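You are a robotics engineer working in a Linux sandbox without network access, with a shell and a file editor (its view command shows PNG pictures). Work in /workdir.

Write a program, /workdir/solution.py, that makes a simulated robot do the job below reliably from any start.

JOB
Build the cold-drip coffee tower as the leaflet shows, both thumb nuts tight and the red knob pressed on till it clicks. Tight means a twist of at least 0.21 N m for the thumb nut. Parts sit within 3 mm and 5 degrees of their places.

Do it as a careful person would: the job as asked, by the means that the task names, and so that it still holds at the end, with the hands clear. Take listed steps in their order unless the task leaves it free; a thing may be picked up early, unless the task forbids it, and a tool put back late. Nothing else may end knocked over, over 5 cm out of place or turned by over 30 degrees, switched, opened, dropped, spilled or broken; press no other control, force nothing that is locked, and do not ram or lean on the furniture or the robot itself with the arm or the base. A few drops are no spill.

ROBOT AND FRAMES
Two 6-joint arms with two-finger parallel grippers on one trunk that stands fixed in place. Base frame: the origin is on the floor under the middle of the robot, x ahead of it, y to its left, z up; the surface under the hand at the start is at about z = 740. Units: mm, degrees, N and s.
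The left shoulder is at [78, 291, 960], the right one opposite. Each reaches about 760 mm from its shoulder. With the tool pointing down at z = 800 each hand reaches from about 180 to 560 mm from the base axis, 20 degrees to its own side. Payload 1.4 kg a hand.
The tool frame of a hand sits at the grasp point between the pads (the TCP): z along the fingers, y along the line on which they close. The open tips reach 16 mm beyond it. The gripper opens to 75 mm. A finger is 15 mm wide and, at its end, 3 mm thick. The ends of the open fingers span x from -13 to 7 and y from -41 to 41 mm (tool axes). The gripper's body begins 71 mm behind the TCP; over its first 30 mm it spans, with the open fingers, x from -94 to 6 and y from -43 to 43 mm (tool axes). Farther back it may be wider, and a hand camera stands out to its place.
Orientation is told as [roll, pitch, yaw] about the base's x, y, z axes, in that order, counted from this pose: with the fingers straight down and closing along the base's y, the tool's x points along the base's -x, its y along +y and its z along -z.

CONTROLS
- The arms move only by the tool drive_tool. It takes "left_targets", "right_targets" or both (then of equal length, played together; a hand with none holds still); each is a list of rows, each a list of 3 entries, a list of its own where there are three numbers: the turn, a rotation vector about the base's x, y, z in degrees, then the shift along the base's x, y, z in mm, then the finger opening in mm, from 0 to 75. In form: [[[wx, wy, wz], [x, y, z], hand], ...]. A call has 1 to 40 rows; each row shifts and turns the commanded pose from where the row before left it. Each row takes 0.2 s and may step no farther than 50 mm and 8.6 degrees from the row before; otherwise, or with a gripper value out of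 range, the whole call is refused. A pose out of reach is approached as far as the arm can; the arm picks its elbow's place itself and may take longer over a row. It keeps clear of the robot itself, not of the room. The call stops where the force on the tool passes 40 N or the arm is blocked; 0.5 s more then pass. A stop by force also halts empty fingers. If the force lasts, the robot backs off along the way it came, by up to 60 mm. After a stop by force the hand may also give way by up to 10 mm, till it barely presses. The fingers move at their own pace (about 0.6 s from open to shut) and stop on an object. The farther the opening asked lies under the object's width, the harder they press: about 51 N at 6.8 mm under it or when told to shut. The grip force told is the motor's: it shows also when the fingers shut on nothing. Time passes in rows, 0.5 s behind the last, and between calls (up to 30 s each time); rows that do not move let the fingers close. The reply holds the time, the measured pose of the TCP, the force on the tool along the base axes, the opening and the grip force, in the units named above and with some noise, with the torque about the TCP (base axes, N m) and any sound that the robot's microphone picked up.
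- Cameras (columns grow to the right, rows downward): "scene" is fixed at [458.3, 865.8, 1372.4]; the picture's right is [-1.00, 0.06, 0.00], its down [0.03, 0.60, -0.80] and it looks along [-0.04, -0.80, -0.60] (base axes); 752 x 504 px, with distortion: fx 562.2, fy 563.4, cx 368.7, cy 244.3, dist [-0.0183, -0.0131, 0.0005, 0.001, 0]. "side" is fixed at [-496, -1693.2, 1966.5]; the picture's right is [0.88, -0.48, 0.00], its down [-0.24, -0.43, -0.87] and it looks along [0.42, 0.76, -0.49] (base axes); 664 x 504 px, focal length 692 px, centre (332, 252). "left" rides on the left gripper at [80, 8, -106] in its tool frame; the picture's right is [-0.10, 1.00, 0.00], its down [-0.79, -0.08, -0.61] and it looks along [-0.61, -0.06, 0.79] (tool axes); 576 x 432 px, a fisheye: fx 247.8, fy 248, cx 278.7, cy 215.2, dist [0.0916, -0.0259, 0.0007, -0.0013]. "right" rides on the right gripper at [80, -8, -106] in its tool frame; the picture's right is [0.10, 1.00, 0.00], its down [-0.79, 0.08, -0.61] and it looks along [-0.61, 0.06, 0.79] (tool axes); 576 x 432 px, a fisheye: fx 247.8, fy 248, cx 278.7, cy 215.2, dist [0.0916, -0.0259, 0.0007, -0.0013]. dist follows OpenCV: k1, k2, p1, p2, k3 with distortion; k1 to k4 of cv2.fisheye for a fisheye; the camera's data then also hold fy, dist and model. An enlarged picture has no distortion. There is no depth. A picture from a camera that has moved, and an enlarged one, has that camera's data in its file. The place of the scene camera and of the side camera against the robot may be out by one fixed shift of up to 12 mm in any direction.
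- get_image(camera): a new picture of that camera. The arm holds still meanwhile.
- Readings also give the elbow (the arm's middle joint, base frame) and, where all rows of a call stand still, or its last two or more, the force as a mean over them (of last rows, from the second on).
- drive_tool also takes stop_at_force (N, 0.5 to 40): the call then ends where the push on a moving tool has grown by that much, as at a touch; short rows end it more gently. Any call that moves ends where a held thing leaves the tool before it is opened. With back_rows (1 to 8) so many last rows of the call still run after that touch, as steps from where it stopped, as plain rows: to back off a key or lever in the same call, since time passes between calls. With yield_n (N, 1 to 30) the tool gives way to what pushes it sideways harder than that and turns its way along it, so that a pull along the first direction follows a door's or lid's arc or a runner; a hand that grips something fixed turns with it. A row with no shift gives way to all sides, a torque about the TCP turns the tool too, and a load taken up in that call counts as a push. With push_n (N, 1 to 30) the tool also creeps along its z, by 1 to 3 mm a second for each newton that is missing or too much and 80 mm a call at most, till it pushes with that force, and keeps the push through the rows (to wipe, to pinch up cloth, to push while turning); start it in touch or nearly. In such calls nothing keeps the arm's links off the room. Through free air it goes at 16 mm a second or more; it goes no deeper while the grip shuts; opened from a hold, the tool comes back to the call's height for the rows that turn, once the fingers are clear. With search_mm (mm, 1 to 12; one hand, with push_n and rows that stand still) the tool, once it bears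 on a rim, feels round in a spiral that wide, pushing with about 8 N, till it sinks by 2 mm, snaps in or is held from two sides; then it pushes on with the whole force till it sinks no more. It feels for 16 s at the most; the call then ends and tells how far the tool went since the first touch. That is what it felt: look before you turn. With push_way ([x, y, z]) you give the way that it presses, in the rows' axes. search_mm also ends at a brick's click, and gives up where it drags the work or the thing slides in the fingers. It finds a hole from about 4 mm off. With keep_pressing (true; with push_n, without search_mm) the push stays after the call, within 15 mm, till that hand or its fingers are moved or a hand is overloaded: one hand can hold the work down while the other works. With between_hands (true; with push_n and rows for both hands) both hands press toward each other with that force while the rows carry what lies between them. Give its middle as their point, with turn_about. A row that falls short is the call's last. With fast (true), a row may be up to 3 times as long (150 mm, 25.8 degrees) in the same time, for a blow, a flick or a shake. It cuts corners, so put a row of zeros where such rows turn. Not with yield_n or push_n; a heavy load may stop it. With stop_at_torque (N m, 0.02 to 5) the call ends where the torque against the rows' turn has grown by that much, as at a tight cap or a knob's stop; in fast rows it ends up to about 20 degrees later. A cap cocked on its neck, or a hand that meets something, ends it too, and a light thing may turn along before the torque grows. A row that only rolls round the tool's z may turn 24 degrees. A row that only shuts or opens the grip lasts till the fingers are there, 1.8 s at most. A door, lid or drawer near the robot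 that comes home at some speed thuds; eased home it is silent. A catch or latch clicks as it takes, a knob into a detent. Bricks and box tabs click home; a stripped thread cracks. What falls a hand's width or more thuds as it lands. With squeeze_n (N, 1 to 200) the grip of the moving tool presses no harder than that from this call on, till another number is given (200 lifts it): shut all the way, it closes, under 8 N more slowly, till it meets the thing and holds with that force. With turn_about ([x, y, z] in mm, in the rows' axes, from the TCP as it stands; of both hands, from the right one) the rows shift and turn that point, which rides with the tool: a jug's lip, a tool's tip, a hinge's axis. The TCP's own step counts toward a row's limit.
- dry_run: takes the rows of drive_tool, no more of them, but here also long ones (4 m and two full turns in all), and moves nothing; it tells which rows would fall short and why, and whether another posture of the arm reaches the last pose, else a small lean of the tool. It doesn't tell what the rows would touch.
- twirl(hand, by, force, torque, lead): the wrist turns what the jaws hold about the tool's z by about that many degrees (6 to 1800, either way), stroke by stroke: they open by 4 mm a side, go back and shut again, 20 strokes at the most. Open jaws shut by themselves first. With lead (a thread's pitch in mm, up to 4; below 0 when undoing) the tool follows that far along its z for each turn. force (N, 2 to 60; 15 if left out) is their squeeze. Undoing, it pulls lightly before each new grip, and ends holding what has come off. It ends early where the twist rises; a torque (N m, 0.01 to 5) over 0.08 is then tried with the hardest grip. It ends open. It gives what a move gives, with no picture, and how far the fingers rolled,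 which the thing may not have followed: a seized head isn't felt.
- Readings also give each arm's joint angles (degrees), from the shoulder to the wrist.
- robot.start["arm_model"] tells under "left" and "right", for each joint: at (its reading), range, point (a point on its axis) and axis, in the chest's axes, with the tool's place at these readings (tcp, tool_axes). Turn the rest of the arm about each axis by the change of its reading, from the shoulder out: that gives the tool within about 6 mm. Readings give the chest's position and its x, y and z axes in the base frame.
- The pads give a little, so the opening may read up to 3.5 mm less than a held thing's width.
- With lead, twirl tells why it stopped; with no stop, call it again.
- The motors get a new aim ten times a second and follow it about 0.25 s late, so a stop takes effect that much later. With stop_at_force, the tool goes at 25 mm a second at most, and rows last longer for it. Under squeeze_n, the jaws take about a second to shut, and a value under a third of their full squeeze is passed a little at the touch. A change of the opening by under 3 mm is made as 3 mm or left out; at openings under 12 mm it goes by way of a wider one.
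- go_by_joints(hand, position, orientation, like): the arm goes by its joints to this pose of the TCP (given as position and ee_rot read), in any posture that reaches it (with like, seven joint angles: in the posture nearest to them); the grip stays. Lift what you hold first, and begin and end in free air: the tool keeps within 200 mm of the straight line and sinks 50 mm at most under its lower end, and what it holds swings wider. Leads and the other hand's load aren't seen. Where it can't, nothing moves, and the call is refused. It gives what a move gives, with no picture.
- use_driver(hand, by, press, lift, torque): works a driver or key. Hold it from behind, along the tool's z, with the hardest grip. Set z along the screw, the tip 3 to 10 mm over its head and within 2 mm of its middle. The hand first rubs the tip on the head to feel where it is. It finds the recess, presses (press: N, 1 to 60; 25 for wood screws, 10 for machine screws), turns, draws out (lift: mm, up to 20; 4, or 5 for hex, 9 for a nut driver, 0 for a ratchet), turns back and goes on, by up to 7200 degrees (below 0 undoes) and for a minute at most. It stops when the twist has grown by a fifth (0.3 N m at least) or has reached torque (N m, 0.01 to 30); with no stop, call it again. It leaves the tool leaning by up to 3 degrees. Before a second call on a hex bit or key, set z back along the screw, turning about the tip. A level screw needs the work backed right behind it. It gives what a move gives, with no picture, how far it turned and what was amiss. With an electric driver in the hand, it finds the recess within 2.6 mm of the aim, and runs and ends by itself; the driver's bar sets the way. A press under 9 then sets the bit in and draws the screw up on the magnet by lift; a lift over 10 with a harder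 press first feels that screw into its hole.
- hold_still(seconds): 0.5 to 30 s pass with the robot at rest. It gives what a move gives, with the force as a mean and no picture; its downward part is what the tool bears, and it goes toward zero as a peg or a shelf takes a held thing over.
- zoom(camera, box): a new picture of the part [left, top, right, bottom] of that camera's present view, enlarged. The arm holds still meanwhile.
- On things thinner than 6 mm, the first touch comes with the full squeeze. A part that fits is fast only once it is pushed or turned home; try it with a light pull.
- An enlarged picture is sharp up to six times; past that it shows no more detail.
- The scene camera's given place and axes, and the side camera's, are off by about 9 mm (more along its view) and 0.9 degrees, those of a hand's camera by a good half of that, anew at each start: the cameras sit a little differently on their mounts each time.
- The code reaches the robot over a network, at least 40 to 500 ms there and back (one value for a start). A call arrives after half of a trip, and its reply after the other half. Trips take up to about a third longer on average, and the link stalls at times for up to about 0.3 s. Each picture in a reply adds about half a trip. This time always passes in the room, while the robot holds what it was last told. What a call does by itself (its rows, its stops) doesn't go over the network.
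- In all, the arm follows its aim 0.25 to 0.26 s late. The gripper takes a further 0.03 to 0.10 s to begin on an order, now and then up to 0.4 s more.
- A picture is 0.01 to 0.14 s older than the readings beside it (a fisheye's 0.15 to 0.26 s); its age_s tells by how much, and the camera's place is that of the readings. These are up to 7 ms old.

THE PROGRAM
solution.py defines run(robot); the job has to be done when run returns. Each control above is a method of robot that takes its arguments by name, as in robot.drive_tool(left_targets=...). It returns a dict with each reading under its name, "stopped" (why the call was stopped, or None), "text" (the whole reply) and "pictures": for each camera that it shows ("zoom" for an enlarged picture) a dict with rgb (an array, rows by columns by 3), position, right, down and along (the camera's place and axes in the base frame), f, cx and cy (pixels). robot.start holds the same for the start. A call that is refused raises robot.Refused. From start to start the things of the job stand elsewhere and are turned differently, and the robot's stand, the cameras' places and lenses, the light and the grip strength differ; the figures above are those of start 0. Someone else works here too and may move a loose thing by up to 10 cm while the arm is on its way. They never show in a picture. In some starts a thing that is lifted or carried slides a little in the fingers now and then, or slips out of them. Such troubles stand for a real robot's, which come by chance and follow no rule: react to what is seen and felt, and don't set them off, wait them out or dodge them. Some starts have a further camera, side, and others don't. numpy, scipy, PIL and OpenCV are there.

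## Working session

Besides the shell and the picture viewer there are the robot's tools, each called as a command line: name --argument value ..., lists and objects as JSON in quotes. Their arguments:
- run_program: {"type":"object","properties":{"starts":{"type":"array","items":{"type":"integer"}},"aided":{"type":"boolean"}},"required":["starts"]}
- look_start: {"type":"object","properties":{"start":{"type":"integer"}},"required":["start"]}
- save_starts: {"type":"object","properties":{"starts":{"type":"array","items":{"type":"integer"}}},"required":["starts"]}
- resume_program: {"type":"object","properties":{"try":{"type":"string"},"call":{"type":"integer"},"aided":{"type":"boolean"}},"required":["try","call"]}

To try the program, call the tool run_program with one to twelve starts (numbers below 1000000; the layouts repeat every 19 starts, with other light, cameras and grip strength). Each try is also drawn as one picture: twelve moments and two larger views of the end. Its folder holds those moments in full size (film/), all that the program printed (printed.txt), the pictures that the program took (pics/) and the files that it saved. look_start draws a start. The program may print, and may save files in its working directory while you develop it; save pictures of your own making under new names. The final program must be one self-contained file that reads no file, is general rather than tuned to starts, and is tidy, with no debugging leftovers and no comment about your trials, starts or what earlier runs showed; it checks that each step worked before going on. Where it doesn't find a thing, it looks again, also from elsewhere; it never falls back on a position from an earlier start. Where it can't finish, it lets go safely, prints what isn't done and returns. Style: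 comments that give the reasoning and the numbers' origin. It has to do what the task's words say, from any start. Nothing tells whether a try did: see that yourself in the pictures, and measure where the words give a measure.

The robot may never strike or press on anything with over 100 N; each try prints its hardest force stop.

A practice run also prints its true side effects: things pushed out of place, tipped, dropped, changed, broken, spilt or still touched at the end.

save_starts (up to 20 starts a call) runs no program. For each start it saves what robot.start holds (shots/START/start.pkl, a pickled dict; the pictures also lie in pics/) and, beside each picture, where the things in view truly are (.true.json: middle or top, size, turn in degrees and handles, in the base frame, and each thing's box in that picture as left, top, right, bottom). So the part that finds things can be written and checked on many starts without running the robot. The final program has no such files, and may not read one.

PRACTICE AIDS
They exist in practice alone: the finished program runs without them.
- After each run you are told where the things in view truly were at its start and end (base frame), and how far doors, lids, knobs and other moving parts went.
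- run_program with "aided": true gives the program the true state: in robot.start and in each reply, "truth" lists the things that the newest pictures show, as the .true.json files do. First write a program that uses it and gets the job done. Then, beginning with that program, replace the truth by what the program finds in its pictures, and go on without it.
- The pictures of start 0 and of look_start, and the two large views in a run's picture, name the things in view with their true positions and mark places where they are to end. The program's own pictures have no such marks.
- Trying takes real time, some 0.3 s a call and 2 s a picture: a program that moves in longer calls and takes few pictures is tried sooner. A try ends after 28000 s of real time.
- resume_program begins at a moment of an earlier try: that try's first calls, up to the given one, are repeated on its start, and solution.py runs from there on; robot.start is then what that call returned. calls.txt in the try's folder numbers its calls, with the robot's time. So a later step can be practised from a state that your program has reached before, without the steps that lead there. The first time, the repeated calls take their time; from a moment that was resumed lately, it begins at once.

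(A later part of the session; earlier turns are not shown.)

```bash
cd /workdir; cat dev/src/60_room.py dev/src/20_shapes.py
```

```text
# ---------------------------------------------------------------------------
# Keeping clear. The controller guards only the robot itself, so every move is
# checked against the things on the table.
# ---------------------------------------------------------------------------

class Room:
    """What one arm has to keep clear of, as things stand now."""

    def __init__(self, arm, ignore=(), alone=False):
        self.arm, cell = arm, arm.cell
        self.hulls = cell.fixtures
        things = [body for body in cell.things() if body not in ignore and body.parent is not arm]
        balls = [body.balls() for body in things] + [np.array([(0, 0, 0, 0)])]
        if not alone:
            balls.append(cell.other(arm).balls())
        self.balls = np.vstack(balls)

    def clearance(self, T, opening=None, load=None):
        """The least gap between the arm at T and anything else; load gives balls in tool axes."""
        opening = self.arm.opening if opening is None else opening
        links = self.arm.chain.balls(self.arm.chain.angles(T)[0])
        near = carry_balls(inverse(T), np.vstack([self.balls, links[:4]]))
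        near = near[np.linalg.norm(near[:, :3] - (0, 0, -50), axis=1) < 220 + near[:, 3]]
        gaps = [hand_gap(opening, near), ball_gap(links[2:], self.balls)]
        own = hand_balls(opening)
        if load is not None:
            gaps.append(ball_gap(load, near))
            own = np.vstack([own, load])
        own = np.vstack([carry_balls(T, own), links[5:]])
        gaps += [(hull.distance(own[:, :3]) - own[:, 3]).min() for hull in self.hulls]
        return min(*gaps, (own[:, 2] - own[:, 3]).min() - TABLE)

    def rate(self, poses, opening=None, load=None):
        """The least clearance over these poses, or minus infinity if the arm cannot reach one."""
        if any(self.arm.leeway(self.arm.solve(T)) < 4 for T in poses):
            return -np.inf
        return min(self.clearance(T, opening, load) for T in poses)

    def route(self, goal, margin):
        """Joint angles from here to the goal's, found on a road map that is checked only where used."""
        arm = self.arm
        load = arm.held.balls(arm.held.relative()) if arm.held else None
        ends = np.array([arm.angles, goal])
        weight = np.array([6, 5, 5, 4, 3, 2])       # about the mm that a degree of each joint moves the hand

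        def spare(angles):
            """Clearance beyond what is asked, which is less than the margin only near a tight end."""
            away = np.maximum(np.linalg.norm((ends - angles) * weight, axis=1) - 100, 0)
            asked = np.min(tight + 0.2 * away, initial=margin)
            return self.clearance(arm.tool(angles), load=load) - asked

        def free(a, b):
            count = int(np.linalg.norm((b - a) * weight) / (0.8 * margin)) + 2
            return all(spare(angles) > 0 for angles in chance.permutation(np.linspace(a, b, count)))

        tight = np.array([self.clearance(arm.tool(angles), load=load) - 1.5 for angles in ends])
        if tight[1] < -1.5:     # the goal itself touches something
            return None
        chance = arm.cell.chance
        nodes, checked = list(ends), {}
        lifts = [arm.solve(shifted(T, way * length)) for T in map(arm.tool, ends)
                 for way in (np.array([0, 0, 1]), -T[:3, 2]) for length in (40, 90, 160, 230)]
        for count in (0, 0, 60, 200):
            guesses = [ends[0] + chance.random() * (ends[1] - ends[0]) + chance.normal((0, -12, 0, 0, 0, 0), 20)
                       for _ in range(count)] or lifts * bool(checked)
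            nodes += [angles for angles in guesses if arm.leeway(angles) > 4 and spare(angles) > 0]
            cost = cdist(np.array(nodes) * weight, np.array(nodes) * weight) + 40
            for _ in range(80):
                for (i, j), passable in checked.items():
                    cost[i, j] = cost[j, i] = cost[i, j] if passable else np.inf
                length, before = dijkstra(cost, indices=1, return_predecessors=True)
                if np.isinf(length[0]):
                    break
                way = [0]
                while way[-1] != 1:
                    way.append(before[way[-1]])
                for i, j in itertools.pairwise(way):
                    if (i, j) not in checked:
                        checked[i, j] = free(nodes[i], nodes[j])
                    if not checked[i, j]:
                        break
                else:
                    return [nodes[i] for i in way]
        return None


def ball_gap(these, those):
    return (cdist(these[:, :3], those[:, :3]) - these[:, 3:] - those[:, 3]).min(initial=60)


# ---------------------------------------------------------------------------
# The robot as a whole
# ---------------------------------------------------------------------------

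class Cell:
    """The robot with its cameras, and what is known of the things round it."""

    def __init__(self, robot):
        self.robot, self.belief = robot, Belief()
        self.arms = [Arm(self, "left"), Arm(self, "right")]
        self.bounds = self.site = None
        self.sounds, self.chance = [], np.random.default_rng(0)
        self.bodies = {name: Body(self.belief, name) for name in ("leaflet", "rack", "base", *STEPS)}
        # The robot's platform, mast and arm columns, with most of the 20 mm that its controller keeps from them.
        self.fixtures = [Hull(rectangle(-120, 177, -450, 450, 760, 870)), Hull(rectangle(-100, 0, -50, 50, 850, 1600))]
        self.fixtures += [Hull(np.vstack([ring(65, z) for z in (850, 1020)]) + (60, y, 0)) for y in (-300, 300)]

    def other(self, arm):
        return self.arms[arm is self.arms[0]]

    def things(self):
        """The bodies whose place is known."""
        return [body for body in self.bodies.values() if not body.lost]

    def rename(self, body, name):
        """Swap the names of two equal parts."""
        twin = self.bodies[name]
        twin.name, body.name = body.name, name
        self.bodies.update({twin.name: twin, name: body})

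    def tower(self):
        """The base and the parts that are on it."""
        return [body for body in self.things() if body.root() is self.bodies["base"]]

    def on_top(self, points, margin=0):
        """Which points (x, y) lie on this job's part of the work top, by a margin."""
        near, foot, right, left = self.bounds
        x, y = points[..., 0], points[..., 1]
        far = np.where(y > left - 520 + margin, foot + 195, foot)
        return np.min([x - near, far - x, y - right, left - y], axis=0) > margin

    def call(self, control, **arguments):
        try:
            reply = getattr(self.robot, control)(**arguments)
        except self.robot.Refused as refusal:
            raise Trouble(f"{control} was refused: {refusal}") from refusal
        self.sounds.append(str(reply.get("heard", "")))
        return reply

    def drive(self, paths, rest=2, **options):
        """Take arms along lists of read poses. The wrist needs two still rows to come to rest."""
        count = max(map(len, paths.values())) + rest
        for first in range(0, count, 40):
            steps = range(first, min(first + 40, count))
            targets = {arm.side + "_targets": arm.rows([path[min(i, len(path) - 1)] for i in steps])
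                       for arm, path in paths.items()}
            reply = self.call("drive_tool", **targets, **options)
            for arm in self.arms:
                arm.note(reply)
            if reply["stopped"]:
                for arm in paths:
                    arm.trust()
                break
        for arm in self.arms:
            if arm.held and not arm.holds():
                body, arm.held = arm.held, None
                log('SLIP', body.name, body.pose()[:3, 3], arm.width)
                body.lose()
                raise Trouble(f"the {body} slipped out of the fingers")
        return reply

    def travel(self, arm, T, margin=18):
        """Take the arm to T round everything in the way. Returns False if there is no such way.

        The tool trails its aim and cuts corners by about a third of a row, so rows are twice the margin.
        """
        route = Room(arm).route(arm.solve(T), margin)
        if route is None:
            return False
        arm.trust()
        path, last = [arm.aim], arm.chain.tool(route[-1])
        for a, b in itertools.pairwise(route):
            fine = [arm.chain.tool(angles) for angles in np.linspace(a, b, int(np.abs(b - a).max()) + 2)]
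            for here, following in itertools.pairwise(fine):
                # Rows are short near both ends, where things are close and the tool must not swing out.
                pace = np.clip(min(gap(end, following)[0] for end in (path[0], last)) / 100, 0.35, 1)
                if (np.array(gap(path[-1], following)) > (min(36 * pace, 2 * margin), min(7.5, margin / 2))).any():
                    path.append(here)
            path.append(fine[-1])
        reply = self.drive({arm: path[1:]}, rest=3)
        if reply["stopped"]:
            raise Trouble(f"the {arm.side} arm was stopped on its way: {reply['stopped']}")
        return True

    def picture(self, arm, box=None):
        """A new view by the arm's camera: its whole picture, or a part of it enlarged."""
        if box is None:
            picture = self.call("get_image", camera=arm.side)["pictures"][arm.side]
        else:
            picture = self.call("zoom", camera=arm.side, box=box)["pictures"]["zoom"]
        arm.note_pose(camera_pose(picture) @ inverse(arm.camera.rest))
        return View(arm.camera, picture, {each: each.read for each in self.arms})

    def closeup(self, arm, points):
        box = arm.camera.box(points)
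        return self.picture(arm, box) if box else None

    def recall(self, reads):
        """Think of the arms as standing where they did for an earlier view."""
        for arm, read in reads.items():
            arm.note_pose(read)

    def hidden(self, points, eye, owner, but=None, planned=False):
        """Which points something hides from the owner's camera. Solids are swollen, as their places are unsure.

        A view that is only planned keeps well clear of the platform.
        """
        solids = [(body.shape, body.pose(), 0.8) for body in self.things() if body is not but
                  and balls_hide(np.r_[body.middle(), body.shape.extent][None], points, eye).any()]
        solids.append((PLATFORM, np.eye(4), 14 if planned else 2))
        hidden = np.zeros(len(points), bool)
        for arm in self.arms:
            T, foreign = arm.pose(), arm is not owner
            if (foreign or not planned) and balls_hide(np.r_[carry(T, (-20, 0, -80)), 150][None], points, eye).any():
                solids += [(hull, T @ pose((0, y, 0)), 1 + 2 * foreign) for hull, y in hand_solids(arm.width, foreign)]
            if foreign:
                hidden |= balls_hide(arm.chain.balls(arm.chain.angles(T)[0]), points, eye)
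        for solid, T, swell in solids:
            back = inverse(T)
            hidden |= solid.hides(carry(back, points), carry(back, eye), swell)
        return hidden

    def compare(self, view, body, riders=()):
        """Fit the body in the view, as one piece with its riders. Returns None if too little can show there."""
        def seen(mean):
            return inverse(view.camera.pose(mean)) @ body.pose(mean)

        self.recall(view.reads)
        T, owner, eye = seen(self.belief.mean), view.camera.parent, view.camera.pose()[:3, 3]
        nearest = min(np.linalg.norm(carry(T, point)) for point in ((0, 0, 0), (0, 0, body.shape.height)))
        step = np.clip(5 * nearest / view.lens.focal[0], 1, 4)      # points about 5 pixels apart
        edges = []
        for part in (body, *riders):
            points, ways = part.shape.shown(part.pose()).edges(carry(inverse(part.pose()), eye), step)
            rest = inverse(body.pose()) @ part.pose()
            keep = view.lens.shows(carry(T @ rest, points))
            if keep.any() and part is not owner.fingers:
                keep[keep] = ~self.hidden(carry(part.pose(), points[keep]), eye, owner, part)
            edges.append((carry(rest, points), ways @ rest[:3, :3].T, keep))
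        points, ways, keep = map(np.concatenate, zip(*edges))
        if keep.sum() < 15:
            return None
        slopes = self.belief.slopes(seen, np.union1d(view.camera.slots(), body.slots()))
        fit = view.fit(T, slopes @ self.belief.cov @ slopes.T, points[keep], ways[keep])
        return Fit(*fit, slopes, keep.mean(), keep.sum())

    def measure(self, view, body, least=0.6, most=5.0, riders=()):
        """Let the belief take the body's fit in the view, if that is good and credible. Returns its quality, or 0."""
        fit = self.compare(view, body, riders) if view else None
        if fit is None or fit.quality < least or fit.surprise > most:
            return 0
        self.belief.update(fit.slopes, fit.information, fit.pull)
        return fit.quality

    def remeasure(self, view, body, doubts, least, riders=()):
        """Measure a thing that may be well off its place, under one doubt after another. Returns whether it was seen.

        A true fit mostly has a quality over 0.75, so the search goes on till then, and the best fit is kept.
        A wide search also finds false fits more easily, so each further doubt has to earn 0.05 more.
        """
        belief = self.belief
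        start = belief.mean.copy()
        best = (least, start, belief.cov.copy())
        for level, doubt in enumerate(doubts):
            doubt()
            wide = belief.cov.copy()
            quality = self.measure(view, body, 0.3, riders=riders)
            if quality and level:       # the edges were drawn for the old place, so a second fit is truer
                belief.cov = wide.copy()
                quality = self.measure(view, body, 0.3, riders=riders)
            if quality - 0.05 * level > best[0]:
                best = (quality - 0.05 * level, belief.mean, belief.cov)
            belief.mean, belief.cov = start.copy(), wide
            if quality > 0.75:
                break
        belief.mean, belief.cov = best[1:]
        return best[0] > least


def balls_hide(balls, points, eye):
    way = eye - points
    toward = balls[:, None, :3] - points
    share = np.clip((toward * way).sum(axis=2) / (way * way).sum(axis=1), 0, 1)
    return (np.linalg.norm(toward - share[..., None] * way, axis=2) < balls[:, 3:]).any(axis=0)



# ---------------------------------------------------------------------------
# The things of the job. Sizes were measured in close-up pictures; each part's
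# origin is the middle of its foot.
# ---------------------------------------------------------------------------

class Shape:
    """What a part looks like (circles, lines), what it hides (solids) and the room it takes."""

    def __init__(self, tubes=(), circles=(), underside=(), lines=(), slab=None, rounding=0, feet=0, glass=(),
                 leans=(0, 90, 180)):
        self.tubes = [Tube(*tube) for tube in tubes]
        self.circles, self.lines, self.solids = list(circles), list(lines), list(self.tubes)
        self.underside = list(underside)            # circles that show only from below, and so tell up from down
        self.slab, self.rounding, self.lying = slab, rounding, self
        self.walls = self.tubes + [Tube(*tube) for tube in glass]
        self.leans = (0,) if slab else leans        # the angles at which it can come to rest on level ground
        # With one side on another thing it rests at a slant: these leans and spins sample all such ways.
        self.slants = ([(8, 0), (18, 0), (12, 90), (25, 90)] if slab else
                       [(lean, 0) for lean in range(15, min(max(leans) + 30, 180), 15) if lean not in leans])
        self.waist = max(self.walls, key=lambda wall: wall.radius * (wall.z1 - wall.z0), default=None)
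        balls = [wall.balls() for wall in self.walls]
        if slab:
            x, y, z = np.divide(slab, (2, 2, 1)) - rounding
            self.corners = np.array(rectangle(-x, x, -y, y, feet + rounding, z))
            self.solids.append(Hull(self.corners))
            balls.append([(u, v, slab[2] - 2, 2) for u in np.linspace(2 - slab[0] / 2, slab[0] / 2 - 2, slab[0] // 10)
                          for v in np.linspace(2 - slab[1] / 2, slab[1] / 2 - 2, slab[1] // 10 + 1)])
        self.balls = np.vstack(balls) if balls else np.zeros((0, 4))
        self.height = max([wall.z1 for wall in self.walls] + [slab[2] if slab else 0])
        self.radius = max(np.hypot(self.balls[:, 0], self.balls[:, 1]) + self.balls[:, 3], default=0)
        self.extent = np.hypot(self.radius, self.height / 2) + 2

    def resting(self, lean, spin=0):
        """The pose in which the part rests with its waist over the origin and its axis leaning toward x."""
        if lean == 0:
            return np.eye(4)
        R = rot((0, lean, 0)) @ rot((0, 0, spin))
        if self.slab:
            return pose((0, 0, -min(self.corners @ R[2])), R)
        lowest = min(R[2] @ (wall.radius, 0, z) for wall in self.walls for z in (wall.z0, wall.z1))
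        return pose((-R[0, 2] * self.waist.middle, 0, -lowest), R)

    def shown(self, T):
        """The shape that the part shows at this pose."""
        return self.lying if 45 < lean_of(T) < 135 else self

    def slab_lines(self, eye):
        """A sharp slab shows all its level edges; a rounded one only its outline."""
        for i in range(8 if self.slab else 0):
            a, b = self.corners[i], self.corners[i // 4 * 4 + (i + 1) % 4]
            outward = unit(np.cross(b - a, eye - a))
            sides = (self.corners - a) @ outward
            if not self.rounding or min(sides.max(), -sides.min()) < 1e-6:
                yield np.array([a, b]) - np.sign(sides.sum()) * self.rounding * outward

    def edges(self, eye, step):
        """Points about step mm apart on the edges that the eye sees, and their directions."""
        points, ways = [], []
        for radius, z, *x in self.circles + self.underside * bool(eye[2] < 0):
            count = int(max(10, 2 * np.pi * radius / step))
            points.append(ring(radius, z, *x, count=count))
            ways.append(np.cross((0, 0, 1), ring(1, 0, count=count)))
        for a, b in [*self.lines, *self.slab_lines(eye), *(line for tube in self.tubes for line in tube.outline(eye))]:
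            way = np.subtract(b, a)
            count = int(max(2, np.linalg.norm(way) / step))
            points.append(a + np.outer((np.arange(count) + 0.5) / count, way))
            ways.append(np.tile(unit(way), (count, 1)))
        points, ways = np.vstack(points), np.vstack(ways)
        seen = ~self.hides(points, eye, -0.15)
        return points[seen], ways[seen]

    def hides(self, points, eye, swell):
        hidden = np.zeros(len(points), bool)
        for solid in self.solids:
            hidden |= solid.hides(points, eye, swell)
        return hidden


def cap(spigot, bore):
    """A 56 mm flange on a 7 mm spigot, with 1 mm chamfers: shower disc, collar and lid."""
    return Shape(tubes=[(bore, 28, 7, 16), (bore + 1, 27, 16, 17), (bore, spigot, 0, 7)],
                 circles=[(28, 7), (28, 16), (27, 17), (bore + 1, 17), (bore, 16), (spigot, 0.7)],
                 underside=[(bore, 0), (spigot, 7)])


def vessel(neck, shoulder, height, band, leans, circles=()):
    """Clear glass shows faintly and hides nothing; the cameras go mostly by its coloured band."""
    radius, low, high = band
    shape = Shape(tubes=[(radius - 0.1, radius, low + 0.8, high - 0.8)],
                  circles=[(radius, low), (radius, high), *circles],
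                  glass=[(neck - 3, neck, 0, shoulder), (25, 28, shoulder, height)], leans=leans)
    # The band looks the same either way round, so a lying vessel needs the outline of its glass as well.
    shape.lying = copy.copy(shape)
    shape.lying.tubes = shape.walls
    return shape


def spacer(height):
    return Shape(tubes=[(4.5, 9, 0, height)], leans=(0, 90),
                 circles=[(radius, z) for radius in (9, 4.9) for z in (0.3, height - 0.3)])


SLAB, ROD, ROD_TOP = 18, 62, 224        # the base: its slab's top, rods from the middle, their top
LEAFLET_TOP = (170, 243)            # an A3 sheet leans back this far and stands this high
RACK_SLOTS = {"valve": 100, "short 1": 50, "short 2": 0, "long 1": -50, "long 2": -100}

# Polished rods mirror their surroundings at the very edge, so 8 mm ones look 7.6 mm thick.
SHAPES = {
    "base": Shape(slab=(170, 100, SLAB), rounding=2.5, feet=2,
                  tubes=[(29.6, 32.5, SLAB - 1, SLAB + 3.5)] + [(0, 3.8, SLAB, ROD_TOP - 1, x) for x in (-ROD, ROD)],
                  circles=[(radius, SLAB + z) for radius in (29.6, 32.5) for z in (0, 3.8)]
                  + [(2.8, ROD_TOP, x) for x in (-ROD, ROD)]),
    "shelf": Shape(slab=(160, 56, 12), circles=[(19.7, 12), (4.4, 12, -ROD), (4.4, 12, ROD)]),
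    "long": spacer(100),
    "short": spacer(70),
    "carafe": vessel(28, 5, 74, (28.1, 39, 57.5), (0, 55, 72, 90, 180), [(28, 74), (25.5, 74), (25.5, 3.5)]),
    "cup": vessel(19.2, 26, 66, (28.4, 54, 64), (0, 52, 70, 90, 180)),
    "reservoir": vessel(14.4, 24, 78, (28.4, 64, 76), (0, 58, 74, 90, 180)),
    "mesh": Shape(tubes=[(0, 24, 0, 3), (0, 3, 3, 18), (0, 6.5, 18, 27.5)],
                  circles=[(24, 0.2), (24, 3), (20, 3), (6.5, 18), (6, 28)], leans=(0, 125.5, 180)),
    "disc": cap(24.4, 3),
    "collar": cap(19.2, 15),
    "lid": cap(24.4, 4.6),
    "nut": Shape(tubes=[(4.5, 14, 4, 14), (4.5, 8.6, 0, 4)], circles=[(14, 14), (14, 4), (4.5, 14), (8.6, 0)],
                 underside=[(4.2, 1), (5.2, 0)]),
    "valve": Shape(tubes=[(0, 3.8, 0, 97)], circles=[(2.8, 98)], leans=(0, 90)),
    "knob": Shape(tubes=[(0, 12, 0, 13), (0, 11, 13, 14)], circles=[(12, 0), (12, 13), (11, 14)],
                  underside=[(4.5, 0)]),
    "rack": Shape(slab=(250, 64, 10), circles=[(11, 35, RACK_SLOTS["valve"])],      # a socket and four pegs
                  tubes=[(5, 11, 10, 35, x) if name == "valve" else (0, 3.5, 10, 30, x)
                         for name, x in RACK_SLOTS.items()]),
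    "leaflet": Shape(lines=[((0, y, 2), (LEAFLET_TOP[0], y, LEAFLET_TOP[1])) for y in (-210, 210)]),
}
# Lit from above, the glass of a lying carafe shows as a grey body that hides its far side.
SHAPES["carafe"].lying = Shape(tubes=[(25, 28, 1, 74)], circles=[(28, 1), (28, 39), (28, 57.5), (28, 74), (25.5, 74)])

# The leaflet's order, with each part's place on the base: x along the rods' line and the height of its
# foot. Its gates are the things that it has to pass, with the height at which the foot meets each.
Step = collections.namedtuple("Step", "x foot gates")
RODS = [("base", ROD_TOP)]
SHOULDERS = [("base", 212.5)]       # under their threads the rods get thicker, and a shelf's sharp holes catch there
STEPS = {
    "long 2": Step(ROD, SLAB, RODS),
    "long 1": Step(-ROD, SLAB, RODS),
    "carafe": Step(0, SLAB, [("base", 125), ("base", 22)]),       # at 125 the hand comes between the rods
    "shelf 1": Step(0, 118, RODS + SHOULDERS),
    "cup": Step(0, 104, [("shelf 1", 130)]),
    "mesh": Step(0, 133, [("cup", 170)]),
    "short 2": Step(ROD, 130, RODS),
    "short 1": Step(-ROD, 130, RODS),
    "disc": Step(0, 163, [("cup", 170)]),
    "shelf 2": Step(0, 200, RODS + SHOULDERS),
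    "collar": Step(0, 205, [("shelf 2", 212)]),
    "nut 1": Step(ROD, 212, RODS),
    "nut 2": Step(-ROD, 212, RODS),
    "reservoir": Step(0, 198, [("collar", 222)]),
    "valve": Step(0, 202, [("reservoir", 276), ("reservoir", 225)]),
    "lid": Step(0, 269, [("valve", 300), ("reservoir", 276)]),
    "knob": Step(0, 290.2, [("valve", 300)]),
}

# A finger's outline as its own camera sees it, in tool axes with y counted outward from the pad.
FINGER_OUTLINE = [(-48.5, 2.2, -32), (-36.9, 1.3, -20), (-17.5, 0, 1.4), (-4.8, 0, 15.4),
                  (5.5, 0, 15.4), (5.9, 2.7, 16), (6, 7.6, -11.6), (6.1, 12.6, -24)]


def fingers_shape(opening):
    outlines = [(np.array(FINGER_OUTLINE) + (0, opening / 2, 0)) * (1, side, 1) for side in (1, -1)]
    return Shape(lines=[line for outline in outlines for line in itertools.pairwise(outline)])


# The hand in tool axes, from the task's figures and from pictures by the other hand.
# A finger's rows give z, its back edge's x and its thickness; its front edge is at x = 6.
FINGER = [(16, -5, 3), (0, -19, 6), (-12, -31, 8), (-24, -43, 13), (-35, -57, 19), (-47, -92, 25), (-62, -95, 26)]
HOUSING = [Hull(rectangle(-95, 7, -46, 46, -57, -82)),
           Hull(np.vstack([ring(31, z, -44, 8) for z in (-80, -195)])),     # motors
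           Hull(rectangle(-95, -70, -17, 17, -80, -107))]
CAMERA_MOUNT = [Hull(rectangle(-15, 75, -14, 14, -110, -124)), Hull(rectangle(70, 104, -24, 24, -98, -132))]
FINGER_HULLS = {side: [Hull([corner for z, back, thick in rows
                             for corner in rectangle(back, 6, 0, side * thick, z)])
                       for rows in (FINGER[:3], FINGER[2:5], FINGER[4:])] for side in (1, -1)}

# The platform that the arms stand on, in the base frame, as measured in the fixed cameras' pictures.
PLATFORM = Hull(rectangle(-110, 160, -440, 440, 780, 860))


def hand_solids(opening, camera=True):
    """The hand's convex pieces, each with its shift along the tool's y."""
    return ([(hull, side * opening / 2) for side, hulls in FINGER_HULLS.items() for hull in hulls]
            + [(hull, 0) for hull in HOUSING + CAMERA_MOUNT * camera])


@functools.cache
def skin_of(hull, step):
    return np.pad(hull.skin(step), ((0, 0), (0, 1)))


def hand_balls(opening, step=14):
    """Points all over the hand, as balls without size."""
    return np.vstack([skin_of(hull, step) + (0, y, 0, 0) for hull, y in hand_solids(opening)])


def hand_gap(opening, balls):
    """The least gap between the hand and balls that are given in its tool axes."""
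    return min((hull.distance(balls[:, :3] - (0, y, 0)) - balls[:, 3]).min(initial=60)
               for hull, y in hand_solids(opening))
```

```bash
cd /workdir; cat dev/src/40_vision.py; cat dev/sv.py; cat dev/c0.py; cat dev/hooks.py
```

```text
# ---------------------------------------------------------------------------
# Measuring in pictures: a part's edges are drawn where it is expected and
# pulled onto the edges that the picture shows.
# ---------------------------------------------------------------------------

class Lens:
    """Maps points in a camera's axes to the pixels of a fisheye picture or of an enlarged, undistorted one."""

    def __init__(self, picture):
        self.focal = np.array([picture["f"], picture.get("fy", picture["f"])])
        self.centre = np.array([picture["cx"], picture["cy"]])
        self.size = np.array(picture["rgb"].shape[1::-1])
        self.dist = picture["dist"] if picture.get("model") == "fisheye" else None

    def pixels(self, points):
        flat, depth = points[..., :2], points[..., 2:]
        if self.dist is None:
            return self.centre + self.focal * np.clip(flat / np.maximum(depth, 1e-3), -5, 5)
        out = np.linalg.norm(flat, axis=-1, keepdims=True) + 1e-9
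        angle = np.minimum(np.arctan2(out, depth), 1.5)
        return self.centre + self.focal * flat / out * angle * np.polyval([*self.dist[::-1], 1], angle ** 2)

    def shows(self, points, border=4):
        """In the picture, and within the 63 degrees past which a fisheye's image circle darkens."""
        pixels = self.pixels(points)
        return ((pixels > border).all(axis=-1) & (pixels < self.size - 1 - border).all(axis=-1)
                & (points[..., 2] > 0.45 * np.linalg.norm(points, axis=-1)))


def camera_pose(picture):
    return pose(picture["position"], frame(picture["right"], picture["down"], picture["along"]))


class Camera(Frame):
    """A hand's camera. Its mount is off by a good half of a fixed camera's 9 mm and 0.9 degrees."""

    def __init__(self, arm, picture):
        super().__init__(arm.cell.belief)
        self.lens = Lens(picture)
        self.put(arm, inverse(arm.read) @ camera_pose(picture), [4, 4, 4, 0.35, 0.35, 0.35])

    def box(self, points):
        """The square to enlarge so that it holds the points, or None if they are out of view."""
        points = carry(inverse(self.pose()), points)
        pixels = self.lens.pixels(points[self.lens.shows(points)])
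        if len(pixels) == 0:
            return None
        # Enlarging more than six times shows no more detail.
        half = np.clip(np.ptp(pixels, axis=0).max() / 2, self.lens.size[0] / 12, self.lens.size[1] / 2 - 1)
        middle = np.clip((pixels.min(axis=0) + pixels.max(axis=0)) / 2, half, self.lens.size - 1 - half)
        return [int(value) for value in (*(middle - half), *(middle + half))]


def sample(image, pixels, mode=cv2.INTER_LINEAR):
    pixels = pixels.astype(np.float32)
    return cv2.remap(image, pixels[..., 0], pixels[..., 1], mode, borderMode=cv2.BORDER_REPLICATE)


def blurred(image, sigma):
    return cv2.GaussianBlur(image, (0, 0), sigma)


def doubled(normals):
    """Directions at twice their angle, so that light-to-dark and dark-to-light count alike."""
    x, y = normals[..., 0], normals[..., 1]
    return np.stack([x * x - y * y, 2 * x * y], axis=-1)


def edge_field(image, faint):
    """Each pixel's doubled edge normal, of length near 1 where the contrast is well over faint."""
    slopes = np.stack([cv2.Sobel(image, cv2.CV_32F, *order, scale=1 / 8) for order in ((1, 0), (0, 1))], axis=-1)
    field = doubled(slopes).sum(axis=2)
    return field / (np.linalg.norm(field, axis=-1, keepdims=True) + faint ** 2)


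class View:
    """One picture and its edges. To spare memory, what else is derived from it is kept for the latest views only."""

    FAINT = 0.035       # change of log colour per pixel that wood grain and noise stay under

    def __init__(self, camera, picture, reads):
        self.camera, self.lens, self.reads, self.rgb = camera, Lens(picture), reads, picture["rgb"]
        self.field = edge_field(self.image(), self.FAINT)

    @functools.lru_cache(maxsize=2)
    def image(self):
        """The picture as log colour, in which neither exposure nor colour cast changes an edge."""
        return blurred(np.log(self.rgb.astype(np.float32) + 16), 0.8)

    @functools.lru_cache(maxsize=6)
    def softened(self, blur):
        return blurred(self.field, blur)

    def draw(self, T, points, ways):
        """Pixels and normals of edge points, and how the pixels move per mm or degree of the part."""
        pixels = self.lens.pixels(carry(T, points))
        motion = np.stack([self.lens.pixels(carry(T, points + step)) - pixels for step in np.eye(3) * 0.1], 2) * 10
        tangents = np.einsum("nij,nj->ni", motion, ways)
        normals = tangents[:, ::-1] * (1, -1) / (np.linalg.norm(tangents, axis=1, keepdims=True) + 1e-9)
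        return pixels, normals, np.dstack([motion, np.radians(np.cross(points[:, None], motion))])

    def agreement(self, pixels, normals, blur):
        """How well edges at these pixels lie along the picture's, to within blur pixels."""
        field = self.softened(2 ** round(np.log2(max(blur, 1))))
        return np.einsum("...nk,nk->...n", sample(field, pixels), doubled(normals).astype(np.float32))

    def search(self, pixels, normals, motion, cov):
        """The twist that lays the drawn edges best on the picture's.

        Rods and rims have many parallel edges, each a false fit to get stuck on. So twists
        are drawn from all that the covariance allows, and the best breed in ever finer steps.
        """
        chance, root = self.camera.parent.cell.chance, np.linalg.cholesky(cov)
        few = chance.permutation(len(pixels))[:130]
        pixels, normals, motion = pixels[few], normals[few], motion[few] @ root
        across = np.einsum("ni,nij->nj", normals, motion)
        spread = np.percentile(np.linalg.norm(across, axis=1), 85)
        motion = motion.reshape(-1, 6).T.astype(np.float32)
        draws = 1.5 * chance.normal(size=(int(np.clip(300 * spread, 600, 4000)), 6))
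        for step in np.geomspace(max(spread / 3, 1.5), 0.7, 4 + int(spread > 10)):
            moved = pixels + (draws.astype(np.float32) @ motion).reshape(len(draws), -1, 2)
            score = np.maximum(self.agreement(moved, normals, step * 0.7), 0).mean(axis=1)
            order = np.argsort(-score * (1 - 0.004 * (draws ** 2).sum(axis=1)))     # ties go to the nearer one
            best = draws[order[0]]
            scatter = np.linalg.cholesky(np.linalg.inv(2 * np.eye(6) + across.T @ across / len(few) / (step / 2) ** 2))
            draws = draws[order[:40]]
            draws = np.vstack([draws, draws.repeat(25, axis=0) + chance.normal(size=(1000, 6)) @ scatter.T])
        return root @ best

    def nearest_edges(self, pixels, normals, sigma):
        """Along each normal: the offset to the picture's edge, and how sure that match is (0 to 1)."""
        offsets = np.arange(-int(2.5 * sigma) - 2.5, int(2.5 * sigma) + 2.6, 0.5)
        lines = pixels[:, None] + offsets[:, None] * normals[:, None]
        aside = (normals[:, ::-1] * (1, -1))[:, None]
        profile = np.mean([sample(self.image(), lines + k * aside, cv2.INTER_CUBIC) for k in (-1.5, 0, 1.5)], axis=0)
        contrast = np.linalg.norm(profile[:, 2:] - profile[:, :-2], axis=2)
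        before, here, after = contrast[:, :-2], contrast[:, 1:-1], contrast[:, 2:]
        peak = (here > before) & (here >= after)
        offsets = offsets[2:-2] + peak * 0.25 * (before - after) / np.minimum(before + after - 2 * here, -1e-6)
        parallel = (sample(self.field, lines[:, 2:-2]) * doubled(normals)[:, None]).sum(axis=2)
        weights = peak * np.maximum(parallel, 0) * np.exp(-0.5 * (offsets / sigma) ** 2)
        total = weights.sum(axis=1)
        return (weights * offsets).sum(axis=1) / (total + 1e-9), np.minimum(total / 0.5, 1)

    def fit(self, T, cov, points, ways):
        """Fit a part that is expected at T (camera axes) with the given covariance.

        Returns what the picture tells about the part's twist from T, as information matrix
        and pull; then the fit's quality and surprise.
        """
        cov = cov + 1e-6 * np.eye(6)
        prior = np.linalg.inv(cov)
        pixels, normals, motion = self.draw(T, points, ways)
        twist = self.search(pixels, normals, motion, cov)
        # Sizes are known to about 0.15 mm and edges to 0.3 px. These errors are shared by
        # neighbouring points, so all points together count as no more than 16.
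        noise = np.hypot(0.3, 0.15 * self.lens.focal[0] / np.linalg.norm(carry(T, points), axis=1).mean())
        share = min(16 / len(points), 0.2)
        # Growing the part by 0.1 mm is a seventh unknown: it keeps size from passing for distance.
        outward = points - points.mean(axis=0)
        outward *= 0.1 / np.sqrt((outward ** 2).sum(axis=1).mean())
        for sigma in np.geomspace(max(3 * noise, 2.5), max(noise, 0.8), 5):
            pixels, normals, motion = self.draw(nudged(T, twist), points, ways)
            slopes = np.einsum("ni,nij->nj", normals, motion)
            offsets, sure = self.nearest_edges(pixels, normals, sigma)
            weights = sure * share / noise ** 2
            growth = (slopes[:, :3] * outward).sum(axis=1)
            mixed = slopes.T @ (weights * growth)
            weighted = slopes.T * weights - np.outer(mixed, weights * growth) / (1 + weights @ growth ** 2)
            information, pull = weighted @ slopes, weighted @ (offsets + slopes @ twist)
            twist = np.linalg.solve(information + prior, pull)
        return information, pull, sure.mean(), np.sqrt(twist @ prior @ twist)


# A measurement of a pose. Quality is the share of the drawn edges that found an edge, surprise
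# how many standard deviations it lies from the expected pose, share how much of it is in view, and
# count how many edge points that makes.
Fit = collections.namedtuple("Fit", "information pull quality surprise slopes share count")


#!/usr/bin/env python3
"""sv.py RUN n1 n2 ... | a-b : montage of overlay views"""
import sys,glob; sys.path.insert(0,'/workdir/dev')
from mont import *
run=glob.glob(f'/workdir/runs/*{sys.argv[1]}')[-1]; ns=[]
for a in sys.argv[2:]:
    ns+=list(range(int(a.split('-')[0]),int(a.split('-')[1])+1)) if '-' in a else [int(a)]
ims=[cv2.imread(f'{run}/v/{n:03d}.jpg') for n in ns]; ims=[i[:,:,::-1] for i in ims if i is not None]
cols=min(len(ims),3 if len(ims)<=6 else 4); mont(ims,cols=cols,size=576 if cols<=3 else 440)
import sys,glob; sys.path.insert(0,'/workdir/dev')
from hooks import *
G['save']=False
def cp(run,n=None):
    fs=sorted(glob.glob(glob.glob(f'/workdir/runs/*{run}')[-1]+'/cp/*.pkl'))
    f=fs[-1] if n is None else [x for x in fs if int(x[-8:-4])<=n][-1]
    return resume(None,f)
def detail(room,T,opening=None):
    arm=room.arm; out={}
    for b in arm.cell.things():
        r=Room(arm,[x for x in arm.cell.things() if x is not b],alone=True); r.hulls=[]; c=r.clearance(T,opening)
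        if c<30: out[b.name]=round(float(c),1)
    r=Room(arm,arm.cell.things()); r.hulls=[]; out['other']=round(float(r.clearance(T,opening)),1)
    for i,h in enumerate(arm.cell.fixtures):
        r=Room(arm,arm.cell.things(),alone=True); r.hulls=[h]; c=r.clearance(T,opening)
        if c<30: out[f'fix{i}']=round(float(c),1)
    return out
def upgrade(cell):
    if not hasattr(cell,'chance'): cell.chance=np.random.default_rng(0)
    for b in cell.bodies.values():
        if not hasattr(b,'lost'):
            b.lost=b.rest is None
            if b.lost: b.rest=upright(450,0)
    return cell
"""dev-only instrumentation"""
import lib, pickle, os, time, json, builtins
from lib import *
np.set_printoptions(precision=2,suppress=True,linewidth=200,legacy="1.25")
G=dict(n=0,calls=0,t=0,truth=None,views=[],save=True,t0=time.time(),raw=False)
class Wrap:
    def __init__(s,robot): s._r=robot; s.start=robot.start; s.Refused=robot.Refused; G['truth']=robot.start.get('truth')
    def __getattr__(s,k):
        f=getattr(s._r,k)
        def g(**kw):
            r=f(**kw); G['calls']+=1; G['t']=r.get('t',G['t']); G['last']=r
            if r.get('truth'): G['truth']=r['truth']
            if r.get('stopped'): log('STOPPED',k,r['stopped'])
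            for key in r:
                if 'sound' in key or 'hear' in key:
                    if r[key]: log('SOUND',key,r[key])
            if 'short' in r.get('text','') and k=='drive_tool': log('SHORT',r['text'][-300:])
            return r
        return g
def log(*a):
    with open("log.txt","a") as f: builtins.print(f"[{G['calls']} t{G['t']:.0f} r{time.time()-G['t0']:.0f}]",*a,file=f)
lib.log=log; lib.G=G
_vi=View.__init__
def vi(s,camera,picture,reads):
    _vi(s,camera,picture,reads); flush(); s.picture=picture; G['n']+=1; s.n=G['n']; s.marks=[]; s.notes=[]; G['view']=s; s.call=G['calls']
View.__init__=vi
def flush():
    v=G.pop('view',None)
    if v is None or not G['save']: return
    os.makedirs('v',exist_ok=True)
    im=(255*(v.picture['rgb']/255.)**.7).astype(np.uint8)
    for px,col in v.marks:
        for u,c in zip(px,col):
            if np.abs(u).max()<3000: cv2.circle(im,(int(u[0]*8),int(u[1]*8)),6,c,-1,cv2.LINE_AA,3)
    if v.camera.parent: im=im[::-1,::-1].copy()
    for i,t in enumerate([f'{v.n} c{v.call} {v.camera.parent.side}']+v.notes): cv2.putText(im,t,(4,16+16*i),0,.5,(255,255,0),1,cv2.LINE_AA)
    cv2.imwrite(f'v/{v.n:03d}.jpg',im[:,:,::-1],[1,88])
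    if G['raw'] and hasattr(v,'snap'): pickle.dump(dict(picture=v.picture,**v.snap),open(f'v/{v.n:03d}.pkl','wb'))
def snap(v,cell):
    v.snap=dict(camera=v.camera.parent.side,pose=v.camera.pose(),mount=v.camera.relative(),rest=v.camera.rest,truth=G['truth'],
            bodies={n:b.pose() for n,b in cell.bodies.items() if not b.lost},arms={a.side:(a.pose(),a.read,a.width) for a in cell.arms},tag=G.get('tag'))
_fit=View.fit
def fit(s,T,cov,points,ways,*a,**k):
    f=_fit(s,T,cov,points,ways,*a,**k)
    tw=np.linalg.solve(f[0]+np.linalg.inv(cov+1e-6*np.eye(6)),f[1])
    px,n,sl=s.draw(nudged(T,tw),points,ways); off,sure=s.nearest_edges(px,n,1.)
    s.marks.append((px,[(0,255,0) if w>.5 else (255,0,255) for w in sure])); G['tw']=tw; G['np']=len(points); G['rms']=np.sqrt((sure*off**2).sum()/(sure.sum()+1e-6)); G['fit']=f
    return f
View.fit=fit
_m=Cell.measure
def measure(s,view,body,*a,**k):
    G['cell']=s; G['fit']=None
    r=_m(s,view,body,*a,**k)
    f=G['fit']
    if view and G['raw']: snap(view,s)
    if f is not None:
        t=f"{getattr(body,'name','fingers')} {'ok' if r else 'BAD'} q{f[2]:.2f} s{f[3]:.1f} n{G['np']} d{G['tw'][:3].round(1)} {G['tw'][3:].round(1)}"
        view.notes.append(t)
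        if G.get('verbose',1): log('  v',view.n,view.camera.parent.side[0].upper(),t)
    return r
Cell.measure=measure
NAMES={'dripper base':'base','long spacer':'long','short spacer':'short','walnut shelf':'shelf','coffee carafe':'carafe','filter cup':'cup','mesh filter':'mesh','shower disc':'disc','seat collar':'collar','water reservoir':'reservoir','valve rod':'valve','reservoir lid':'lid','thumb nut':'nut','red knob':'knob'}
def truth_bodies(truth):
    out={}
    for t in truth:
        k=NAMES.get(t['name'])
        if k is None: continue
        n=k if k not in('long','short','shelf','nut') else f"{k} {1+sum(x.split()[0]==k for x in out)}"
        out[n]=t
    return out
def put_truth(cell,only=None,sig=1.0):
    for n,t in truth_bodies(G['truth']).items():
        if only and n not in only: continue
        b=cell.bodies[n]; c=t['centre']; z=TABLE+(10 if b.kind in('long','short','valve') else 0)
        b.put(None,upright(c[0],c[1],t['yaw'],z),[sig,sig,.2,.1,.1,sig])
def truth_errors(cell,truth):
    """per body: distance to nearest truth of its kind after a best rigid alignment"""
    P=[];Q=[];N=[]
    for b in cell.things():
        c=[t for t in truth if NAMES.get(t['name'])==b.kind]
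        if c:
            p=b.middle(); t=min(c,key=lambda t:np.linalg.norm(p-t['centre'])); P.append(p[:2]);Q.append(t['centre'][:2]);N.append(b.name)
    P,Q=np.array(P),np.array(Q,float); k=np.linalg.norm(P-Q,axis=1)<35
    a,b=P[k]-P[k].mean(0),Q[k]-Q[k].mean(0); th=np.degrees(np.arctan2((a[:,0]*b[:,1]-a[:,1]*b[:,0]).sum(),(a*b).sum()))
    E=np.linalg.norm((P-P[k].mean(0))@rot((0,0,th))[:2,:2].T+Q[k].mean(0)-Q,axis=1)
    return f'shift{(Q[k]-P[k]).mean(0).round(1)} turn{th:.1f} '+' '.join(f'{n}:{e:.1f}' for n,e in zip(N,E))
def tinfo(kind):
    return [(t['centre'],t['yaw'],t['tilt']) for t in (G['truth'] or []) if NAMES.get(t['name'])==kind]
def checkpoint(cell,tag,extra=None):
    if tag in('seek','examine'):
        if not G['save']: return
        extra=(*extra,G['truth'])
    flush(); os.makedirs('cp',exist_ok=True); r=cell.robot; cell.robot=None
    try: pickle.dump((cell,tag,extra,G['calls'],G['n']),open(f"cp/{G['calls']:04d}.{tag if tag in('seek','examine') else 'pkl'}",'wb'))
    finally: cell.robot=r
    if tag not in('seek','examine'): log('CP',tag)
lib.checkpoint=checkpoint
def resume(robot,path):
    cell,tag,extra,G['calls'],G['n']=pickle.load(open(path,'rb')); cell.robot=robot; G['cell']=cell
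    for b in cell.bodies.values(): b.shape=SHAPES[b.kind]
    return cell,tag,extra
def dev_steps(cell,names,tries=1):
    import traceback
    for name in names:
        for i in range(tries):
            checkpoint(cell,name)
            try:
                if name=='base':
                    if not at_site(cell): move_base(cell)
                else: mount(cell,name)
                log('DONE',name,cell.bodies[name].middle(),'truth',tinfo(name.split()[0]),'base',tinfo('base')); break
            except Trouble as e:
                log('TROUBLE',name,e)
                if i==tries-1 or any(a.held for a in cell.arms): checkpoint(cell,'trouble'); return

def dev_run(robot,raw=False,cpfile=None,steps=None):
    """the real run(), with truth in the log"""
    robot=Wrap(robot); G['verbose']=0; G['raw']=raw
    _log=log
    def lg(*a):
        if a and a[0] in('DONE','SLIP','TROUBLE','found'):
            k=str(a[1]).split()[0]; a=a+('truth',tinfo(k),'base',tinfo('base'))
            G['verbose']=1
        _log(*a)
        if a and a[0]=='DONE' and G.get('truth') and G.get('cell'):
            c=G['cell']; off=[]
            for b in c.things():
                t=[x for x in G['truth'] if NAMES.get(x['name'])==b.kind]
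                if t and b.kind!='nut':
                    d=min(np.linalg.norm(b.middle()-x['centre']) for x in t)
                    if d>25: off.append((b.name,round(d)))
            tl=[(x['name'],x['tilt']) for x in G['truth'] if x['tilt']>3]
            if off or tl: _log('STALE',off,tl)
    lib.log=lg
    try:
        if cpfile:
            cell,tag,_=resume(robot,cpfile); G['verbose']=1; names=list(STEPS)
            for n in (steps or names[names.index(tag):]): carry_out(cell,n); lg('DONE',n)
        else: lib.run(robot)
    finally:
        flush(); import resource; u=resource.getrusage(0); _log('USAGE cpu',round(u.ru_utime+u.ru_stime),'MB',u.ru_maxrss//1024)

_survey=lib.survey
def survey(cell):
    """dev: at most three surveys at once, for the memory's sake"""
    import fcntl,gc,ctypes,select
    while True:
        for i in range(3):
            f=open(f'/tmp/survey{i}.lock','w')
            try: fcntl.flock(f,fcntl.LOCK_EX|fcntl.LOCK_NB); break
            except OSError: f.close(); f=None
        if f: break
        select.select([],[],[],2)
    try: _survey(cell)
    finally:
        flush(); gc.collect(); ctypes.CDLL('libc.so.6').malloc_trim(0); f.close()
lib.survey=survey
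```

```bash
cd /workdir; cat dev/src/50_arm.py; cat dev/q25.py; cat dev/sol_run.py dev/sol_res.py
```

```text
# ---------------------------------------------------------------------------
# The arms
# ---------------------------------------------------------------------------

class Arm:
    """One arm. Its methods take and give true poses; only read and aim are as the motors tell.

    The true joint angles differ from the read ones by an offset, a part that grows with
    the angle (sag), and play that changes as the joint moves; and the arm's foot sits
    shifted and leaning. The belief holds all four.
    """

    MIDDLE = np.array([0, 10, 100, 40, 0, 0])               # angles of a usual working posture
    SAG = np.array([0, 0.25, 0, -0.25, -0.4, 0])            # degrees per radian that gravity adds, as measured
    PLAY = np.array([0.15, 0.15, 0.15, 0.3, 0.3, 0.3])      # what the other errors leave unexplained

    def __init__(self, cell, side):
        start, belief = cell.robot.start, cell.belief
        self.cell, self.side, self.sign = cell, side, 1 if side == "left" else -1
        self.chain = Chain(start["arm_model"][side], start["chest position"])
        self.offset, self.sag = belief.add([0.8, 1, 0.8, 2.5, 2.5, 3.5]), belief.add([0.25] * 6)
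        self.play, self.mount = belief.add(self.PLAY), belief.add([9, 4, 2.5, 0.4, 1.2])
        self.angles = self.chain.angles(self.chain.start)[0]
        self.note(start)
        self.aim, self.opening, self.held, self.grip = self.read, OPEN, None, None
        self.camera = Camera(self, start["pictures"][side])
        self.fingers = Frame(belief)
        self.fingers.put(self, np.eye(4), [0.1, 0.1, 0.1, 0.05, 0.05, 0.05])

    def note(self, reply):
        roll, pitch, yaw = reply[self.side + "_ee_rot"]
        R = rot((0, 0, yaw)) @ rot((0, pitch, 0)) @ rot((roll, 0, 0)) @ DOWN
        self.note_pose(pose(reply[self.side + "_position"], R))
        self.width, self.twist = reply[self.side + "_grip_width"], reply[self.side + "_torque"][2]
        self.force = np.array(reply.get(self.side + "_mean force", reply[self.side + "_contact_force"]))

    def note_pose(self, read):
        angles = self.chain.angles(read)[0]
        self.cell.belief.fade(self.play, np.exp(-np.abs(angles - self.angles) / 15), self.PLAY)
        self.read, self.angles = read, angles

    def error(self, angles, mean):
        return mean[self.offset] + mean[self.play] + (self.SAG + mean[self.sag]) * np.radians(angles - self.MIDDLE)

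    def footing(self, mean):
        """Where the mount's errors carry the arm as a whole."""
        return nudged(pose(self.chain.foot), np.r_[mean[self.mount], 0]) @ pose(-self.chain.foot)

    def tool(self, angles, mean=None):
        mean = self.cell.belief.mean if mean is None else mean
        return self.footing(mean) @ self.chain.tool(angles + self.error(angles, mean))

    def pose(self, mean=None):
        return self.tool(self.angles, mean)

    def slots(self):
        return np.r_[self.offset, self.sag, self.play, self.mount]

    def doubt(self, shift, turn):
        """The tool may be off by more than its play explains: the shift by the arm, the turn by the wrist."""
        self.cell.belief.loosen(self.play, np.repeat([shift / 8, turn / 2], 3))

    def holds(self):
        """Whether the jaws stand at the width of the gripped part; the pads give by up to 3.5 mm."""
        return -5 < self.width - self.grip.width < 2.5

    def placing(self, place, heading):
        """The tool pose, at this heading, that holds the held part upright at the place. A slab takes its turn too."""
        hand = inverse(self.held.relative())
        turn = heading - np.degrees(np.arctan2(-hand[0, 1], hand[1, 1]))
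        if self.held.shape.slab:
            turn += wrapped(yaw_of(place) - turn, 180)
        return pose(place[:3, 3], rot((0, 0, turn))) @ hand

    def solve(self, T):
        """The angles, as they would be read, that bring the tool truly to T."""
        mean = self.cell.belief.mean
        true = self.chain.angles(inverse(self.footing(mean)) @ T)[0]
        return true - self.error(true - self.error(true, mean), mean)

    def leeway(self, angles):
        """Degrees to the nearest joint limit. Under 15 degrees of bend the elbow counts as stretched."""
        return min((angles - self.chain.low).min(), (self.chain.high - angles).min(), angles[2] - 15)

    def rows(self, path):
        """Rows that take the aim through these read poses."""
        rows = []
        for T in path:
            turn, shift = rotvec(T[:3, :3] @ self.aim[:3, :3].T), T[:3, 3] - self.aim[:3, 3]
            rows.append([turn.tolist(), shift.tolist(), float(self.opening)])
            self.aim = T
        return rows

    def line(self, T, step=25):
        """Read poses on the straight way from the aim to the true pose T."""
        return between(self.aim, self.chain.tool(self.solve(T)), step, 6)

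    def go(self, T, step=25, rest=2, **options):
        return self.cell.drive({self: self.line(T, step)}, rest, **options)

    def trust(self):
        """Count further moves from where the tool is, which takes out the soft joints' droop."""
        self.aim = self.read

    def settle(self, T, within=1.5, tries=3):
        """Bring the tool to T in free air. Friction leaves each try about a millimetre off. Returns the mm left."""
        for _ in range(tries):
            if max(gap(self.pose(), T)) < within:
                break
            self.trust()
            self.go(T)
        return gap(self.pose(), T)[0]

    def aside(self, shift, point):
        """The aim that shifts a point, given in tool axes, by the first three joints alone.

        The wrist sticks over its first 0.6 degrees, which would spoil a small move by 2 mm.
        """
        angles, steps = self.chain.angles(self.aim)[0], np.eye(6)[:3]
        slopes = [carry(self.chain.tool(angles + step), point) - carry(self.aim, point) for step in 0.01 * steps]
        return self.chain.tool(angles + 0.01 * np.linalg.solve(np.transpose(slopes), shift) @ steps)

    def nudge(self, shift, point=None, **options):
        """Shift the TCP, or another point that rides with the tool, by a few millimetres."""
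        point = np.zeros(3) if point is None else carry(inverse(self.pose()), point)
        return self.cell.drive({self: between(self.aim, self.aside(shift, point), 3, 6)}, **options)

    def wriggle(self, shift, point, sway, turn):
        """Make a nudge slowly, while the point sways by so many mm and the tool turns to and fro about it.

        The three swings have different periods, so that they meet in ever new ways, and all end together.
        """
        point, up, path = carry(inverse(self.pose()), point), self.pose()[2, :3], []
        for row in range(1, 37):
            x, y, yaw = np.sin(2 * np.pi * row / np.array([9, 12, 6])) * (sway, sway, turn)
            T = self.aside(np.sqrt(row / 36) * shift + (x, y, 0), point)
            path.append(T @ pose(point, rot(yaw * up)) @ pose(-point))
        return self.cell.drive({self: path})

    def jaws(self, opening, **options):
        self.opening = opening
        return self.cell.drive({self: [self.aim]}, 2, **options)

    def vantage(self, target, heading, dip, distance):
        """The tool pose from which the hand's camera looks at the target along this heading and dip.

        The sight line runs 18 degrees off the tool's z, clear of the fingertips at 33.
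        """
        R = attitude(heading, 72 - dip)
        eye = target - distance * rot((0, 0, heading)) @ rot((0, dip, 0))[:, 0]
        return pose(eye - R @ self.camera.relative()[:3, 3], R)

    def bearing(self, point):
        """The heading along which the arm reaches straight out to the point."""
        return np.degrees(np.arctan2(*(point[:2] - self.chain.foot[:2])[::-1]))

    def balls(self, T=None, opening=None):
        """Hand and links as the other arm has to avoid them, with a margin for both arms' errors."""
        T = self.pose() if T is None else T
        hand = hand_balls(self.opening if opening is None else opening)
        return np.vstack([carry_balls(T, hand), self.chain.balls(self.chain.angles(T)[0])]) + (0, 0, 0, 12)


import glob,re,sys,numpy as np
for d in sorted(sum([glob.glob(f'/workdir/runs/{r}_*') for r in sys.argv[1:]],[])):
    try: L=open(d+'/log.txt').read().splitlines()
    except: continue
    seq=[]; yaw=None; free=[]
    for l in L:
        m=re.search(r'sweep (\S+) (\S+) \[([^\]]*)\] (\S+) (\S+)',l)
        if m:
            a,b=float(m[1]),float(m[2]); f=np.array(m[3].split(),float)
            if 0<b-a<=4.01: seq.append((float(m[4]),f))
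            elif b>a: free.append(float(m[4]))
        m=re.search(r'nut at \[([^\]]*)\] (\S+) (\S+)',l)
        if m:
            y=float(m[3])
            if seq:
                F=np.array([s[1] for s in seq])
                print(d[-11:],f'x{float(m[1].split()[0]):+.0f} drag{np.median(free):.2f} spin{y-yaw:+5.1f}',' '.join(f'{s[0]*100:.0f}' for s in seq),'| lat',np.round(np.median(F[:,:2],axis=0),1),'z',np.round(F[[0,-1],2],1))
            seq=[]; yaw=y
        if 'DONE nut' in l: free=[]
import sys; sys.path.insert(0,'/workdir/dev')
from hooks import *
def run(robot):
    dev_run(robot,raw=True)
"""practice only: go on from a checkpoint with tidy()"""
import sys,os,glob; sys.path.insert(0,'/workdir/dev')
from hooks import *
CP=sys.argv and 'CPFILE'
def run(robot):
    def job(robot):
        cell,name,_=resume(robot,CP); G['verbose']=1
        for b in cell.bodies.values():
            if b.lost and b.name!=name: b.put(None,upright(900,900),ON_TABLE)
        for i in range(4):
            checkpoint(cell,name)
            try:
                tidy(cell,name); lib.log('DONE',name,cell.bodies[name].middle()); break
            except Trouble as e: lib.log('TROUBLE',name,e)
    lib.run=job
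    dev_run(robot,raw=False)
```

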